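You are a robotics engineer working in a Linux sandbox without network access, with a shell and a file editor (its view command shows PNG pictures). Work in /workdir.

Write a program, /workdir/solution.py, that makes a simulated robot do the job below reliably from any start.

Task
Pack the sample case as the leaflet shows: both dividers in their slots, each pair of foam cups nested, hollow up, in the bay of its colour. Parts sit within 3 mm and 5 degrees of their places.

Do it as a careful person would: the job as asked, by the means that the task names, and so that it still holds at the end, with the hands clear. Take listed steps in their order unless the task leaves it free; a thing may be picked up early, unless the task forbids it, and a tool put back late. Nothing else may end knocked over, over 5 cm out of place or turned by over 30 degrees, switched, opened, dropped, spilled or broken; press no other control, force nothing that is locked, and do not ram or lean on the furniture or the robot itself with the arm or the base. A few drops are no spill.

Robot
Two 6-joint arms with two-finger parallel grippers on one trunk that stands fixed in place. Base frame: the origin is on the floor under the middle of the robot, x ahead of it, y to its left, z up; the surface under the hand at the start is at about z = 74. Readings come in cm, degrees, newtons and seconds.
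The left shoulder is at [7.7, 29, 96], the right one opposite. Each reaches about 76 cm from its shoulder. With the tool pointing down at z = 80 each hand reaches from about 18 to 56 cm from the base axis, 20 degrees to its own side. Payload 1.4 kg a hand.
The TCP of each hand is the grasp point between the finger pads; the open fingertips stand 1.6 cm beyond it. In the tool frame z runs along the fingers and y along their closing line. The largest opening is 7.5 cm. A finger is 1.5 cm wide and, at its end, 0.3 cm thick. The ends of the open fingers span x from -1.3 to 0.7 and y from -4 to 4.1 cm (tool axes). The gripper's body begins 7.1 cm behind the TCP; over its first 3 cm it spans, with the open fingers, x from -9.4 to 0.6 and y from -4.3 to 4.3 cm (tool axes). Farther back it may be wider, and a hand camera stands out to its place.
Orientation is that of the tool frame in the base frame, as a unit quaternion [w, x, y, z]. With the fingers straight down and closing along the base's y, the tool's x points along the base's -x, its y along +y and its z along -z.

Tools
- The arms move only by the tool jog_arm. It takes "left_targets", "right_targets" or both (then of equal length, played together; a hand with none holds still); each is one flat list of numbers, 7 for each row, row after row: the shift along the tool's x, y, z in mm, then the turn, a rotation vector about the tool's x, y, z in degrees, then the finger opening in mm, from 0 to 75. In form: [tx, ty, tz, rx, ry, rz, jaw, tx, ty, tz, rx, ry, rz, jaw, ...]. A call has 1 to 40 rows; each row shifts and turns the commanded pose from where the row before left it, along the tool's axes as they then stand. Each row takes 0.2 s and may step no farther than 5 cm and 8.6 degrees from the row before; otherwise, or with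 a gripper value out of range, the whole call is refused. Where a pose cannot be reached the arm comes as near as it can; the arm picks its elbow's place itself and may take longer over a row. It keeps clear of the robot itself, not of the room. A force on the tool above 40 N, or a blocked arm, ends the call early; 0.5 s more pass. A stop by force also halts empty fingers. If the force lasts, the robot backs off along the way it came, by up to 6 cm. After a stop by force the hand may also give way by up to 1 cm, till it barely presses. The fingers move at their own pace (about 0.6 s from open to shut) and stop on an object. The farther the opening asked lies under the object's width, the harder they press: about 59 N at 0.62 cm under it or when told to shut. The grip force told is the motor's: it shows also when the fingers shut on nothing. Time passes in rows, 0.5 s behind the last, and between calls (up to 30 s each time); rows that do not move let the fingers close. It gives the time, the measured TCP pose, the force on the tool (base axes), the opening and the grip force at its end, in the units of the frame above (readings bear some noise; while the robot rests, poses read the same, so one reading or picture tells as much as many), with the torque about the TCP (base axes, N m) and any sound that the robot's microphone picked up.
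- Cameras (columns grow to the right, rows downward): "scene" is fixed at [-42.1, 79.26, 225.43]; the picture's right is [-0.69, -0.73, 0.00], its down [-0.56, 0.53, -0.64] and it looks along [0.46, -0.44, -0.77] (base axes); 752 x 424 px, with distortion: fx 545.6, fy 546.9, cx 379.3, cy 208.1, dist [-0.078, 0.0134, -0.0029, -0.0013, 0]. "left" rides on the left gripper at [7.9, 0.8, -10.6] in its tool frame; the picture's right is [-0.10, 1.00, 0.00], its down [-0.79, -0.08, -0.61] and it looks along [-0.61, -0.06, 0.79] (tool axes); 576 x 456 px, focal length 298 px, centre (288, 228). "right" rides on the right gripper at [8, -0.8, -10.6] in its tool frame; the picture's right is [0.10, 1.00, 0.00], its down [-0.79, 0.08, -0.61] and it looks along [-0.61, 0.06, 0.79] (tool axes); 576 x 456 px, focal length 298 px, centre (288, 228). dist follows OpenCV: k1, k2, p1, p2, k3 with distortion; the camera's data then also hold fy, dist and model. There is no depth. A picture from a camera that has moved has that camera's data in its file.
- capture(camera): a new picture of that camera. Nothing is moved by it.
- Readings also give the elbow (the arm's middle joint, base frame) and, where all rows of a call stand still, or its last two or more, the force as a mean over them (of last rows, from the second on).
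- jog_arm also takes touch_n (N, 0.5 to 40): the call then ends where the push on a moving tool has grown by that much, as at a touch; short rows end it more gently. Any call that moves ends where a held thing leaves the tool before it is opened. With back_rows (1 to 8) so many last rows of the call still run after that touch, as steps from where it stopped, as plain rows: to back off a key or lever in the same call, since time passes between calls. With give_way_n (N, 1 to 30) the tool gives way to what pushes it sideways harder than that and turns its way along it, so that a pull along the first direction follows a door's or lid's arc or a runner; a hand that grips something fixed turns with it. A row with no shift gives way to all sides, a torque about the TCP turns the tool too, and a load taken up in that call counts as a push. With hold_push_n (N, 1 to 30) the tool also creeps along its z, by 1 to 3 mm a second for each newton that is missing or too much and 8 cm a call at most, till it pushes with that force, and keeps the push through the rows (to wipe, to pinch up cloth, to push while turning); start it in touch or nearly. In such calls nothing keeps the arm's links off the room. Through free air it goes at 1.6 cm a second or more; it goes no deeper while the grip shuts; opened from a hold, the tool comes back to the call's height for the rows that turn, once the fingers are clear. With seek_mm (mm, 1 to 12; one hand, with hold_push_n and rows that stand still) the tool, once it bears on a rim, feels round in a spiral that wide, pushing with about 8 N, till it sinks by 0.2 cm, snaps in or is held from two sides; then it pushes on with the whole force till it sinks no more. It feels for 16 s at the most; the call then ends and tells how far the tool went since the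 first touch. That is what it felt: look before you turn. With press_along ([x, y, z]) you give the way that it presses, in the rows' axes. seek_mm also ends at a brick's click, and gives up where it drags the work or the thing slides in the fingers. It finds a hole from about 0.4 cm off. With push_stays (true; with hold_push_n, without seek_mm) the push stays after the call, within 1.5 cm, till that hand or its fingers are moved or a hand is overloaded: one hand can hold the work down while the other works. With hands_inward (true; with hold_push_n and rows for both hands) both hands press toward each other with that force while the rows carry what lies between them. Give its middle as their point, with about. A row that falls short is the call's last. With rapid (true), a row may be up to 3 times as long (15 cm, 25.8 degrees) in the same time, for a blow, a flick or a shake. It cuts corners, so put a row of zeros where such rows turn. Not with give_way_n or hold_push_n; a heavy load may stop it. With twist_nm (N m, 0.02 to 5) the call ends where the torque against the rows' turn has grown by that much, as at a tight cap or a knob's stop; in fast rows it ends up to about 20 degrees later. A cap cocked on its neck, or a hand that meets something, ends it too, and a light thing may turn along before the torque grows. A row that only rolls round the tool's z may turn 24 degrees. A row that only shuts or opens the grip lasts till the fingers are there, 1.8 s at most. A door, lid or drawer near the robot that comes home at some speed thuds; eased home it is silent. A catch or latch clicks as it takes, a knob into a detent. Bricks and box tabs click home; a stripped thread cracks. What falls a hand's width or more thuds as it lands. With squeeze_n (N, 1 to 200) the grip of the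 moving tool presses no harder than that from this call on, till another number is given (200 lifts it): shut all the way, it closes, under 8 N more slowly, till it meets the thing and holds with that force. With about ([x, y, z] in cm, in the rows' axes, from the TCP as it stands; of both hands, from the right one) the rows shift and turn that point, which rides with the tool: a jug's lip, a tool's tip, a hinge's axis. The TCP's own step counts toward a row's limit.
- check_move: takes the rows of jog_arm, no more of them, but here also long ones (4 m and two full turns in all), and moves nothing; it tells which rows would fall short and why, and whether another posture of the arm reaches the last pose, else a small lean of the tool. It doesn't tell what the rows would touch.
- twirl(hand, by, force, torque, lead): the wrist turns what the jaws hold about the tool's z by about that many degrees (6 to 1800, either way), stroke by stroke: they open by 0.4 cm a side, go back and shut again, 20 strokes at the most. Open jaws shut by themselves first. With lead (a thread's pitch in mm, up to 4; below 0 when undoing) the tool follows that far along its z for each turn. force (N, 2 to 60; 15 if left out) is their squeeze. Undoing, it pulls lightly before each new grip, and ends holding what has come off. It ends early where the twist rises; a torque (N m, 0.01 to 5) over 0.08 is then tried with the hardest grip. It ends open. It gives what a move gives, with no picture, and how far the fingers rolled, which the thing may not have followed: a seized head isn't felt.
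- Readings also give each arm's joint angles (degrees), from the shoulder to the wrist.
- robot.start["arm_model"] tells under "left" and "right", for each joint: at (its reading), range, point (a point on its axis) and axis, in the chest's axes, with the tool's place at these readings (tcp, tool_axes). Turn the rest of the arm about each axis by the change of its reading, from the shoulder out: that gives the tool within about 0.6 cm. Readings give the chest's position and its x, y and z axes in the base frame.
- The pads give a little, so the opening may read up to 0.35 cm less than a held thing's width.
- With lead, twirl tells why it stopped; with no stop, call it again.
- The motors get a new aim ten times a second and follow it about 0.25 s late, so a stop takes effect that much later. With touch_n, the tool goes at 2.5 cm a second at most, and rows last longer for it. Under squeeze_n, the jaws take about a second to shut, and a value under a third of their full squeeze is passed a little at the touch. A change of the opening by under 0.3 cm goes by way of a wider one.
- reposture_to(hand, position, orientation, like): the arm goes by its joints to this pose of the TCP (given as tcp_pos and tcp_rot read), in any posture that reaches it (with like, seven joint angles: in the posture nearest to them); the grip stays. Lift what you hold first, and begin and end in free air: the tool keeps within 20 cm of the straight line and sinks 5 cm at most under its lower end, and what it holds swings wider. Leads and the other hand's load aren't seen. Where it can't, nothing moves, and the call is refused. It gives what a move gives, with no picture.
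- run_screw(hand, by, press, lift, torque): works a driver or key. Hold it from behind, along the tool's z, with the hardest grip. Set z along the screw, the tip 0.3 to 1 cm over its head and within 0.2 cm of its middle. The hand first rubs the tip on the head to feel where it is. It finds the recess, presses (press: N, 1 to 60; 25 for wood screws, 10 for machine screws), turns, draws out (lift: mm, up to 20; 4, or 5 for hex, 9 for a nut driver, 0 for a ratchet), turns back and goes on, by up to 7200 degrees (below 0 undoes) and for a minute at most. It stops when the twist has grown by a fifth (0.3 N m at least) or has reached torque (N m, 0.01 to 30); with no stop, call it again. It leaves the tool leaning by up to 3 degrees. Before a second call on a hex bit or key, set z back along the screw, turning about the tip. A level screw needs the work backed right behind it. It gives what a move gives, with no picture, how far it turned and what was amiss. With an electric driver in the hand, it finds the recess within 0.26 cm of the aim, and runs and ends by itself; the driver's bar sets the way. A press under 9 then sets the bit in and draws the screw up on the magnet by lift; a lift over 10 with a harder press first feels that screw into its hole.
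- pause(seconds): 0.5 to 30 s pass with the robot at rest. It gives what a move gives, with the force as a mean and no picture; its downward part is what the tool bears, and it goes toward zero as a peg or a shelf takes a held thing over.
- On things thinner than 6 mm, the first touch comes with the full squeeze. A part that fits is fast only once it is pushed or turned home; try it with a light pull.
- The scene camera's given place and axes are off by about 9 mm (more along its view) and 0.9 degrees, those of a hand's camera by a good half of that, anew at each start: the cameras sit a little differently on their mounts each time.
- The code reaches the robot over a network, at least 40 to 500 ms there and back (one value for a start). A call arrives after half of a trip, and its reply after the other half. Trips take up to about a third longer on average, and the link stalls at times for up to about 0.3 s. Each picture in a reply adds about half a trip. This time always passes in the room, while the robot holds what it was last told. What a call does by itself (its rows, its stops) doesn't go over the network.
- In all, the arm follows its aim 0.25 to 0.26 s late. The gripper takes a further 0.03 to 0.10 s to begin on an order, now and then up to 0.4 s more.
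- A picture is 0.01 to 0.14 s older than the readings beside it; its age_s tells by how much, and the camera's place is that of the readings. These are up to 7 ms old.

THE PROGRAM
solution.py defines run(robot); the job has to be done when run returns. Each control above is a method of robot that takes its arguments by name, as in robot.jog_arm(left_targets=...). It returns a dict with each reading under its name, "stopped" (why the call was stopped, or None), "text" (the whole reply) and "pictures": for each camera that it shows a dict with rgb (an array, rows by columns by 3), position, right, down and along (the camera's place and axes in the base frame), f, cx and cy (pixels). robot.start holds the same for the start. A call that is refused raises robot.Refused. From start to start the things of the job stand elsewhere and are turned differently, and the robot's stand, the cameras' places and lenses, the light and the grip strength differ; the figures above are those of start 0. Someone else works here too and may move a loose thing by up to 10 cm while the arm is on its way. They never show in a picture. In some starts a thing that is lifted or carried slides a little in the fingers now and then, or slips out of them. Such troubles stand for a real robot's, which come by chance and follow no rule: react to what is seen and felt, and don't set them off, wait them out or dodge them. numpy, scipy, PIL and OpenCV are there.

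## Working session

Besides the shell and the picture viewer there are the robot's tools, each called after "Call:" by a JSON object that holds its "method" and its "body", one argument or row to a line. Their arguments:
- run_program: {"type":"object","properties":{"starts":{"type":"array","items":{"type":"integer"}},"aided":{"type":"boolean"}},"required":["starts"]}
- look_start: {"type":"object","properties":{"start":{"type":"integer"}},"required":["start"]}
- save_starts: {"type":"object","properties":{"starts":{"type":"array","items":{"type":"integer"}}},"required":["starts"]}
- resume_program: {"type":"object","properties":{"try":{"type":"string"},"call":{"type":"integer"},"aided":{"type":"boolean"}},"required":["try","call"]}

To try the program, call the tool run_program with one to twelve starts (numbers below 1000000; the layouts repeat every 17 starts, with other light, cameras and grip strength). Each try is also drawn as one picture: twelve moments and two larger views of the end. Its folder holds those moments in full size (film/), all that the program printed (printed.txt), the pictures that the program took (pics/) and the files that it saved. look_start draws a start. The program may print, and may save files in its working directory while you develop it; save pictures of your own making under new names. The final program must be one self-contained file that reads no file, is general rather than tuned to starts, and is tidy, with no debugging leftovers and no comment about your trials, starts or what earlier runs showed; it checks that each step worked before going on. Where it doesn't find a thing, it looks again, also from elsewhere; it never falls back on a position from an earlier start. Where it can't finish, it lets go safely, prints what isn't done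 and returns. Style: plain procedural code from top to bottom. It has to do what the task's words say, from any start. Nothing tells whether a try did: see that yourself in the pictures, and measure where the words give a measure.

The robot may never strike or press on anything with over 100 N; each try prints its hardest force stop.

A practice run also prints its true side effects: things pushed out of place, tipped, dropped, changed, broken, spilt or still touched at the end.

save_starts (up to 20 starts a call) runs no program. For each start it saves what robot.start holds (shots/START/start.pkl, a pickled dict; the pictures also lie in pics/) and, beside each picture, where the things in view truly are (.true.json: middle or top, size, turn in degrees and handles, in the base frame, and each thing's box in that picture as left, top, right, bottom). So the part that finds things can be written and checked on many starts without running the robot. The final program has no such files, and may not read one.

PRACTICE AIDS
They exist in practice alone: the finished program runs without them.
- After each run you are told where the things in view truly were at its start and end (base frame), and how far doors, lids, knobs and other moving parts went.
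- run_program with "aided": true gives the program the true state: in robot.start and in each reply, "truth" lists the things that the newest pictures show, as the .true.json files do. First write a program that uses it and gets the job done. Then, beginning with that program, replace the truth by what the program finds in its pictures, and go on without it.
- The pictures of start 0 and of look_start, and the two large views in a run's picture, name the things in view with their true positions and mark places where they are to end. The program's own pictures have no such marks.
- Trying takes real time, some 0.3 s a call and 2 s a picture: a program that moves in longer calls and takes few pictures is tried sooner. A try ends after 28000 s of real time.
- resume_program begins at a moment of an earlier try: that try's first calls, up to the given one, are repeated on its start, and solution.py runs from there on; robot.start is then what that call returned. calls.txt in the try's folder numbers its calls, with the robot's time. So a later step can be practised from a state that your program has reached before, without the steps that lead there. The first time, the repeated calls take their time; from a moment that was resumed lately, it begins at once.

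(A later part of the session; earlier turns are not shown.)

Call:
{"method": "run_program", "body": {
  "starts": [0,5,2,7,20,27],
  "aided": true
}}

```text
start 0: the program ran to its end; ended at 1994 s after 1445 calls; force stops 0; side effects: none; picture: runs/017_start0/film.png
truly, at the start (base frame, cm): slotted divider middle [31.2, -4.5, 77.0], turned -90.0 degrees; slotted divider middle [27.7, -4.5, 77.0], turned -90.0 degrees; foam cup middle [49.1, 20.0, 76.6], turned 113.0 degrees; foam cup middle [33.1, -23.6, 76.6], turned 96.0 degrees; foam cup middle [52.4, -46.6, 76.6], turned -177.0 degrees; foam cup middle [34.4, 39.7, 76.3], turned 89.0 degrees; foam cup middle [49.0, -24.5, 76.6], turned 4.0 degrees; foam cup middle [28.3, 22.9, 76.6], turned -103.0 degrees; foam cup middle [52.3, 36.9, 76.6], turned -85.0 degrees; foam cup middle [32.1, -38.7, 76.6], turned -110.0 degrees; sample case board middle [42.0, -4.5, 75.1], turned -90.0 degrees; sample case middle [46.0, -4.5, 77.3], turned -90.0 degrees
truly, at the end (base frame, cm): slotted divider middle [46.0, -4.4, 77.4], turned -90.0 degrees; slotted divider middle [46.0, -4.4, 77.4], turned 180.0 degrees; foam cup middle [51.7, 1.4, 77.6], turned -90.0 degrees; foam cup middle [51.8, 1.5, 77.0], turned 89.0 degrees; foam cup middle [52.0, -10.3, 77.6], turned -90.0 degrees; foam cup middle [52.0, -10.2, 77.0], turned -91.0 degrees; foam cup middle [51.9, 12.3, 76.6], turned -116.0 degrees; foam cup middle [51.9, 12.3, 77.2], turned 64.0 degrees; foam cup middle [40.3, -10.4, 77.0], turned -90.0 degrees; foam cup middle [32.1, -38.7, 76.6], turned -110.0 degrees; sample case board middle [42.0, -4.5, 75.1], turned -90.0 degrees; sample case middle [46.0, -4.5, 77.3], turned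 -90.0 degrees
Trouble: the fingers did not shut on the black cup as they should
Trouble: the fingers did not shut on the black cup as they should
Trouble: the black cup cannot be made out in the fingers
Trouble: the pink cup cannot be made out in the fingers
Trouble: the fingers do not get to the black cup
Trouble: the beige cup is not where it was
Trouble: the beige cup is not where it was
Trouble: the beige cup is not where it was
Trouble: the beige cup is not where it was
Trouble: the fingers did not shut on the beige cup as they should
Trouble: the fingers did not shut on the beige cup as they should
Stopped: the fingers did not shut on the beige cup as they should. Not packed: beige cup, beige cup, white cup

start 5: the program ran to its end; ended at 303 s after 232 calls; force stops 0; side effects: none; picture: runs/017_start5/film.png
truly, at the start (base frame, cm): slotted divider middle [21.2, 5.5, 77.0], turned -90.0 degrees; slotted divider middle [17.7, 5.5, 77.0], turned -90.0 degrees; foam cup middle [39.0, 25.5, 76.6], turned -90.0 degrees; foam cup middle [25.0, -14.5, 76.6], turned -10.0 degrees; foam cup middle [42.1, -30.1, 76.6], turned 178.0 degrees; foam cup middle [22.8, 41.8, 76.6], turned -14.0 degrees; foam cup middle [39.7, -17.6, 76.6], turned 103.0 degrees; foam cup middle [25.0, 25.5, 76.6], turned 84.0 degrees; foam cup middle [46.4, 38.9, 76.6], turned 113.0 degrees; foam cup middle [20.3, -34.2, 76.6], turned -37.0 degrees; sample case middle [36.0, 5.5, 77.3], turned -90.0 degrees; sample case board middle [32.0, 5.5, 75.1], turned -90.0 degrees; sample case leaflet middle [61.7, -4.0, 87.3], turned -95.0 degrees
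truly, at the end (base frame, cm): slotted divider middle [36.0, 5.5, 77.4], turned -90.0 degrees; slotted divider middle [20.3, 6.2, 76.3], turned -86.0 degrees; foam cup middle [39.0, 25.5, 76.6], turned -90.0 degrees; foam cup middle [25.0, -14.5, 76.6], turned -10.0 degrees; foam cup middle [42.1, -30.1, 76.6], turned 178.0 degrees; foam cup middle [22.8, 41.8, 76.6], turned -14.0 degrees; foam cup middle [39.7, -17.6, 76.6], turned 103.0 degrees; foam cup middle [25.0, 25.5, 76.6], turned 84.0 degrees; foam cup middle [46.4, 38.9, 76.6], turned 113.0 degrees; foam cup middle [20.3, -34.2, 76.6], turned -37.0 degrees; sample case middle [36.1, 5.5, 77.3], turned -90.0 degrees; sample case board middle [32.0, 5.5, 75.1], turned -90.0 degrees; sample case leaflet middle [61.7, -4.0, 87.3], turned -95.0 degrees
Trouble: the left arm did not get where it was sent (stopped in row 13 (left hand): the held thing left the tool; the commanded pose is now the measured one)
Trouble: there is no grip for a yellow divider
Trouble: there is no grip for a yellow divider
Trouble: there is no grip for a yellow divider
Trouble: there is no grip for a yellow divider
Trouble: there is no grip for a yellow divider
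Trouble: there is no grip for a yellow divider
Trouble: there is no grip for a yellow divider
Trouble: there is no grip for a yellow divider
Trouble: there is no grip for a yellow divider
Trouble: there is no grip for a yellow divider
Stopped: there is no grip for a yellow divider. Not packed: yellow divider, black cup, black cup, pink cup, pink cup, beige cup, beige cup, white cup, white cup

start 2: the program ran to its end; ended at 735 s after 579 calls; force stops 0; side effects: none; picture: runs/017_start2/film.png
truly, at the start (base frame, cm): slotted divider middle [26.2, 10.5, 77.0], turned -90.0 degrees; slotted divider middle [22.7, 10.5, 77.0], turned -90.0 degrees; foam cup middle [44.0, 30.5, 76.6], turned -90.0 degrees; foam cup middle [30.0, -9.5, 76.6], turned -10.0 degrees; foam cup middle [48.8, -28.0, 76.6], turned 171.0 degrees; foam cup middle [26.3, 47.9, 76.6], turned 20.0 degrees; foam cup middle [50.1, -14.9, 76.6], turned -172.0 degrees; foam cup middle [28.3, 32.9, 76.6], turned 156.0 degrees; foam cup middle [47.4, 46.6, 76.6], turned -155.0 degrees; foam cup middle [28.7, -31.9, 76.6], turned -169.0 degrees; sample case middle [41.0, 10.5, 77.3], turned -90.0 degrees; sample case board middle [37.0, 10.5, 75.1], turned -90.0 degrees; sample case leaflet middle [70.1, 3.4, 87.3], turned -83.0 degrees
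truly, at the end (base frame, cm): slotted divider middle [41.0, 10.5, 77.4], turned -90.0 degrees; slotted divider middle [41.0, 10.5, 77.4], turned 0.0 degrees; foam cup middle [46.7, 16.3, 77.6], turned -90.0 degrees; foam cup middle [46.7, 16.3, 77.0], turned -90.0 degrees; foam cup middle [46.9, 4.6, 77.0], turned -90.0 degrees; foam cup middle [46.8, 4.6, 77.6], turned 90.0 degrees; foam cup middle [35.1, 16.3, 77.6], turned -90.0 degrees; foam cup middle [35.2, 4.6, 77.6], turned -91.0 degrees; sample case middle [41.0, 10.5, 77.3], turned -90.0 degrees; sample case board middle [37.0, 10.5, 75.1], turned -90.0 degrees; sample case leaflet middle [70.1, 3.4, 87.3], turned -83.0 degrees
Trouble: the pink cup is not where it was
Trouble: the white cup cannot be made out in the fingers
The case is packed.

start 7: the program ran to its end; ended at 666 s after 420 calls; force stops 0; side effects: none; picture: runs/017_start7/film.png
truly, at the start (base frame, cm): slotted divider middle [26.2, 5.5, 77.0], turned -90.0 degrees; slotted divider middle [22.7, 5.5, 77.0], turned -90.0 degrees; foam cup middle [45.2, 29.0, 76.6], turned -37.0 degrees; foam cup middle [30.0, -14.5, 76.6], turned -10.0 degrees; foam cup middle [48.4, -34.8, 76.6], turned 95.0 degrees; foam cup middle [28.7, 40.7, 76.6], turned 141.0 degrees; foam cup middle [47.2, -15.4, 76.6], turned -1.0 degrees; foam cup middle [30.0, 25.5, 76.6], turned 84.0 degrees; foam cup middle [48.7, 43.2, 76.6], turned 9.0 degrees; foam cup middle [22.4, -27.5, 76.6], turned -173.0 degrees; sample case middle [41.0, 5.5, 77.3], turned -90.0 degrees; sample case board middle [37.0, 5.5, 75.1], turned -90.0 degrees
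truly, at the end (base frame, cm): slotted divider middle [41.0, 5.5, 77.4], turned -90.0 degrees; foam cup middle [45.2, 29.0, 76.6], turned -37.0 degrees; foam cup middle [46.8, 11.4, 77.0], turned -91.0 degrees; foam cup middle [47.0, -0.9, 77.0], turned 95.0 degrees; foam cup middle [28.7, 40.7, 76.6], turned 141.0 degrees; foam cup middle [47.2, -15.4, 76.6], turned -1.0 degrees; foam cup middle [30.0, 25.5, 76.6], turned 84.0 degrees; foam cup middle [48.7, 43.2, 76.6], turned 9.0 degrees; foam cup middle [22.4, -27.5, 76.6], turned -173.0 degrees; sample case middle [41.0, 5.5, 77.3], turned -90.0 degrees; sample case board middle [37.0, 5.5, 75.1], turned -90.0 degrees; sample case leaflet middle [70.0, 3.7, 87.3], turned -79.0 degrees
Trouble: the black cup cannot be made out in the fingers
Trouble: the pink cup cannot be made out in the fingers
Trouble: the pink cup cannot be made out in the fingers
Trouble: the pink cup cannot be made out in the fingers
Trouble: the pink cup cannot be made out in the fingers
Trouble: the pink cup cannot be made out in the fingers
Trouble: the pink cup cannot be made out in the fingers
Trouble: the pink cup cannot be made out in the fingers
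Trouble: the pink cup cannot be made out in the fingers
Trouble: the pink cup cannot be made out in the fingers
Trouble: the pink cup cannot be made out in the fingers
Stopped: the pink cup cannot be made out in the fingers. Not packed: black cup, pink cup, pink cup, beige cup, beige cup, white cup, white cup

start 20: the program ran to its end; ended at 1181 s after 706 calls; force stops 0; side effects: none; picture: runs/017_start20/film.png
truly, at the start (base frame, cm): slotted divider middle [36.2, 10.5, 77.0], turned -90.0 degrees; slotted divider middle [32.7, 10.5, 77.0], turned -90.0 degrees; foam cup middle [54.0, 30.5, 76.6], turned -90.0 degrees; foam cup middle [40.0, -9.5, 76.6], turned -10.0 degrees; foam cup middle [56.7, -31.5, 76.6], turned 46.0 degrees; foam cup middle [35.0, 50.1, 76.6], turned -153.0 degrees; foam cup middle [54.0, -9.5, 76.6], turned 4.0 degrees; foam cup middle [40.0, 30.5, 76.6], turned 84.0 degrees; foam cup middle [50.8, 52.6, 76.6], turned -84.0 degrees; foam cup middle [40.4, -27.6, 76.6], turned 89.0 degrees; sample case board middle [47.0, 10.5, 75.1], turned -90.0 degrees; sample case middle [51.0, 10.5, 77.3], turned -90.0 degrees
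truly, at the end (base frame, cm): slotted divider middle [50.9, 10.5, 77.4], turned -90.0 degrees; slotted divider middle [50.9, 10.6, 77.4], turned 0.0 degrees; foam cup middle [56.8, 16.4, 77.7], turned -91.0 degrees; foam cup middle [56.8, 5.0, 77.0], turned 90.0 degrees; foam cup middle [35.1, 50.4, 76.6], turned -158.0 degrees; foam cup middle [54.0, -9.5, 76.6], turned 4.0 degrees; foam cup middle [45.3, 16.5, 77.0], turned 90.0 degrees; foam cup middle [45.1, 4.7, 77.0], turned -90.0 degrees; foam cup middle [40.4, -27.6, 76.6], turned 89.0 degrees; sample case board middle [47.0, 10.5, 75.1], turned -90.0 degrees; sample case middle [51.0, 10.5, 77.3], turned -90.0 degrees; sample case leaflet middle [75.7, 21.1, 87.3], turned -89.0 degrees
Trouble: the pink cup cannot be made out in the fingers
Trouble: the pink cup cannot be made out in the fingers
Trouble: the pink cup cannot be made out in the fingers
Trouble: the pink cup cannot be made out in the fingers
Trouble: the pink cup cannot be made out in the fingers
Trouble: the pink cup cannot be made out in the fingers
Trouble: the pink cup cannot be made out in the fingers
Trouble: the pink cup cannot be made out in the fingers
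Trouble: the pink cup cannot be made out in the fingers
Trouble: the pink cup cannot be made out in the fingers
Trouble: the pink cup cannot be made out in the fingers
Stopped: the pink cup cannot be made out in the fingers. Not packed: pink cup, beige cup, white cup

start 27: the program ran to its end; ended at 632 s after 352 calls; force stops 0; side effects: none; picture: runs/017_start27/film.png
truly, at the start (base frame, cm): slotted divider middle [26.2, -9.5, 77.0], turned -90.0 degrees; slotted divider middle [22.7, -9.5, 77.0], turned -90.0 degrees; foam cup middle [44.0, 10.5, 76.6], turned -90.0 degrees; foam cup middle [35.7, -30.6, 76.6], turned -110.0 degrees; foam cup middle [44.6, -49.5, 76.6], turned 12.0 degrees; foam cup middle [26.9, 30.7, 76.6], turned 43.0 degrees; foam cup middle [49.3, -31.3, 76.6], turned 6.0 degrees; foam cup middle [27.5, 11.3, 76.6], turned -151.0 degrees; foam cup middle [46.3, 24.0, 76.6], turned 47.0 degrees; foam cup middle [29.4, -53.5, 76.4], turned -103.0 degrees; sample case middle [41.0, -9.5, 77.3], turned -90.0 degrees; sample case board middle [37.0, -9.5, 75.1], turned -90.0 degrees; sample case leaflet middle [71.3, -9.1, 87.3], turned -74.0 degrees
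truly, at the end (base frame, cm): slotted divider middle [41.0, -9.4, 77.4], turned -90.0 degrees; slotted divider middle [41.1, -9.5, 77.4], turned 180.0 degrees; foam cup middle [44.4, 10.4, 76.6], turned -89.0 degrees; foam cup middle [35.7, -30.6, 76.6], turned -110.0 degrees; foam cup middle [44.6, -49.5, 76.6], turned 12.0 degrees; foam cup middle [26.9, 30.7, 76.6], turned 43.0 degrees; foam cup middle [49.3, -31.3, 76.6], turned 6.0 degrees; foam cup middle [27.5, 11.3, 76.6], turned -151.0 degrees; foam cup middle [46.3, 24.0, 76.6], turned 47.0 degrees; foam cup middle [29.4, -53.5, 76.4], turned -103.0 degrees; sample case middle [41.0, -9.5, 77.3], turned -90.0 degrees; sample case board middle [37.0, -9.5, 75.1], turned -90.0 degrees; sample case leaflet middle [71.3, -9.1, 87.3], turned -74.0 degrees
Trouble: the black cup cannot be made out in the fingers
Trouble: the black cup cannot be made out in the fingers
Trouble: the black cup cannot be made out in the fingers
Trouble: the black cup cannot be made out in the fingers
Trouble: the black cup cannot be made out in the fingers
Trouble: the black cup cannot be made out in the fingers
Trouble: the black cup cannot be made out in the fingers
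Trouble: the black cup cannot be made out in the fingers
Trouble: the black cup cannot be made out in the fingers
Trouble: the black cup cannot be made out in the fingers
Trouble: the black cup cannot be made out in the fingers
Stopped: the black cup cannot be made out in the fingers. Not packed: black cup, black cup, pink cup, pink cup, beige cup, beige cup, white cup, white cup
```

```bash
cd /workdir/runs; sed -n 17,50p ../tmp/top.log | cut -c1-100; for s in 0 5 2 7 20 27; do echo "== $s $(ls 017_start$s/view*.pkl | wc -l) $(ls -l --time-style=+%T 017_start$s/log.txt | cut -d' ' -f6)"; grep -B3 "False.*width" 017_start$s/log.txt | grep "view\|held.*False" | head -8 | cut -c1-150; done
```

```text
    7 root       0 -20       0      0      0 I   0.0   0.0   0:00.00 kworker/R+
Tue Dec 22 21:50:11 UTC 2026
top - 21:50:16 up  4:24,  0 users,  load average: 0.24, 0.22, 0.09
Tasks: 80 total, 1 running, 79 sleep, 0 d-sleep, 0 stopped, 0 zombie
%Cpu(s):  0.4 us,  0.2 sy,  0.0 ni, 99.4 id,  0.0 wa,  0.0 hi,  0.0 si,  0.0 st 
MiB Mem :   3984.8 total,   3295.8 free,    339.6 used,    574.3 buff/cache     
MiB Swap:      0.0 total,      0.0 free,      0.0 used.   3645.2 avail Mem 

  PID USER      PR  NI    VIRT    RES    SHR S  %CPU  %MEM     TIME+ COMMAND
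  440 root      20   0   26384  20784   5636 S   0.8   0.5   1:21.14 python3.13
    1 root      10 -10   66104  13512  10180 S   0.2   0.3   0:49.94 process_a+
 4173 root      20   0       0      0      0 I   0.2   0.0   0:00.65 kdamond.0
    2 root      20   0       0      0      0 S   0.0   0.0   0:00.00 kthreadd
    3 root      20   0       0      0      0 S   0.0   0.0   0:00.00 pool_work+
    4 root       0 -20       0      0      0 I   0.0   0.0   0:00.00 kworker/R+
    5 root       0 -20       0      0      0 I   0.0   0.0   0:00.00 kworker/R+
    6 root       0 -20       0      0      0 I   0.0   0.0   0:00.00 kworker/R+
    7 root       0 -20       0      0      0 I   0.0   0.0   0:00.00 kworker/R+
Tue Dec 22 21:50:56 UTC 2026
top - 21:51:01 up  4:25,  0 users,  load average: 0.11, 0.18, 0.09
Tasks: 80 total, 1 running, 79 sleep, 0 d-sleep, 0 stopped, 0 zombie
%Cpu(s):  0.4 us,  0.2 sy,  0.0 ni, 99.4 id,  0.0 wa,  0.0 hi,  0.0 si,  0.0 st 
MiB Mem :   3984.8 total,   3295.8 free,    339.6 used,    574.3 buff/cache     
MiB Swap:      0.0 total,      0.0 free,      0.0 used.   3645.2 avail Mem 

  PID USER      PR  NI    VIRT    RES    SHR S  %CPU  %MEM     TIME+ COMMAND
  440 root      20   0   26384  20784   5636 S   0.8   0.5   1:21.51 python3.13
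 4173 root      20   0       0      0      0 I   0.4   0.0   0:00.79 kdamond.0
    1 root      10 -10   66104  13512  10180 S   0.2   0.3   0:50.05 process_a+
    2 root      20   0       0      0      0 S   0.0   0.0   0:00.00 kthreadd
    3 root      20   0       0      0      0 S   0.0   0.0   0:00.00 pool_work+
    4 root       0 -20       0      0      0 I   0.0   0.0   0:00.00 kworker/R+
    5 root       0 -20       0      0      0 I   0.0   0.0   0:00.00 kworker/R+
    6 root       0 -20       0      0      0 I   0.0   0.0   0:00.00 kworker/R+
== 0 290 22:34:05
[view 135] left pick_up<take<next_step
   held black [ 0.13 -0.19  0.33 -6.86 -1.85  2.74] 52 0.43 False 63 width 0.21
[view 151] right sight_work<set_down<deliver
   held pink [-0.02 -0.03  0.17 -0.8  -0.01  0.3 ] 87 0.66 False 63 width 0.21
== 5 55 21:57:45
[view 42] left pick_up<take<next_step
   held yellow [-0.    0.02 -0.   -0.01  0.   -2.09] 13 0.54 False 1 width 0.24
== 2 132 22:06:46
[view 48] left sight_work<set_down<deliver
   held yellow [ 0.09  0.08 -0.   -0.02 -0.04  0.39] 32 0.51 False 1 width 0.28
[view 125] right pick_up<take<next_step
   held white [ 0.27  0.09  0.44  4.84 -1.71 -3.  ] 89 0.63 False 63 width 0.21
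== 7 99 22:06:12
[view 64] right sight_work<steer<set_down
   held black [ 0.04  0.04 -0.    0.11 -0.13  0.13] 71 0.66 False 63 width 0.22
[view 80] left pick_up<take<next_step
   held pink [ 0.44  0.01  0.35  3.33 -1.29 -6.52] 85 0.65 False 63 width 0.19
[view 82] left sight_work<set_down<deliver
   held pink [ 0.45  0.05  0.37  3.81 -1.7  -6.81] 86 0.65 False 63 width 0.19
[view 84] left sight_work<set_down<deliver
   held pink [ 0.44  0.06  0.42  3.76 -1.63 -6.86] 84 0.64 False 63 width 0.19
== 20 152 22:15:19
[view 73] right pick_up<take<next_step
   held pink [ 0.13 -0.03  0.34 -3.16 -2.7   1.86] 79 0.58 False 63 width 0.2
[view 75] right sight_work<set_down<deliver
   held pink [ 0.12  0.01  0.24 -3.27 -2.08  2.14] 92 0.68 False 63 width 0.2
[view 77] right sight_work<set_down<deliver
   held pink [ 0.08  0.05  0.31 -3.25 -2.05  1.91] 90 0.66 False 63 width 0.2
[view 80] right sight_work<steer<set_down
   held pink [-0.01  0.01  0.07 -0.1   0.03  0.06] 83 0.61 False 63 width 0.2
== 27 78 22:04:56
[view 23] right pick_up<take<next_step
   held blue [-0.04 -0.03  0.    0.02 -0.08  0.07] 39 0.65 False 1 width 0.24
[view 24] right sight_work<set_down<deliver
   held blue [ 0.04 -0.04  0.    0.   -0.03  0.1 ] 38 0.63 False 1 width 0.24
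[view 41] right sight_work<set_down<deliver
   held yellow [-0.01  0.05 -0.   -0.    0.03  0.22] 33 0.66 False 1 width 0.28
[view 57] left pick_up<take<next_step
   held black [ 0.14 -0.04  0.46  3.65 -2.76 -3.25] 64 0.52 False 63 width 0.2
```

```bash
cd /workdir; ls; ls dev; wc -l dev/p*.py; cat dev/build.sh
```

```text
__pycache__
dev
pics
runs
shots
solution.py
start0
tmp
base.py
build.sh
data.py
dbg.py
e1.py
e2.py
edge.py
lib.py
mkres.py
mont.py
move.py
old
p1_math.py
p2_move.py
p3_shapes.py
p4_see.py
p5_plan.py
p6_calib.py
p7_find.py
p8_grip.py
p9_track.py
pa_handle.py
pb_main.py
res.py
sub.py
t1.py
t10.py
t11.py
t12.py
t13.py
t14.py
t15.py
t16.py
t17.py
t18.py
t19.py
t2.py
t20.py
t21.py
t22.py
t23.py
t24.py
t25.py
t26.py
t27.py
t28.py
t3.py
t30.py
t31.py
t32.py
t33.py
t34.py
t35.py
t36.py
t4.py
t5.py
t6.py
t7.py
t8.py
t9.py
tr.py
v.py
x3.py
x4.py
x5.py
x6.py
x7.py
x8.py
  219 dev/p1_math.py
   73 dev/p2_move.py
   75 dev/p3_shapes.py
  228 dev/p4_see.py
  167 dev/p5_plan.py
   93 dev/p6_calib.py
  173 dev/p7_find.py
  138 dev/p8_grip.py
  178 dev/p9_track.py
  201 dev/pa_handle.py
  140 dev/pb_main.py
 1685 total
#!/bin/bash
cd /workdir/dev; cat p[0-9a-z]_*.py "$@" > ../solution.py; python3 -m py_compile ../solution.py
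```

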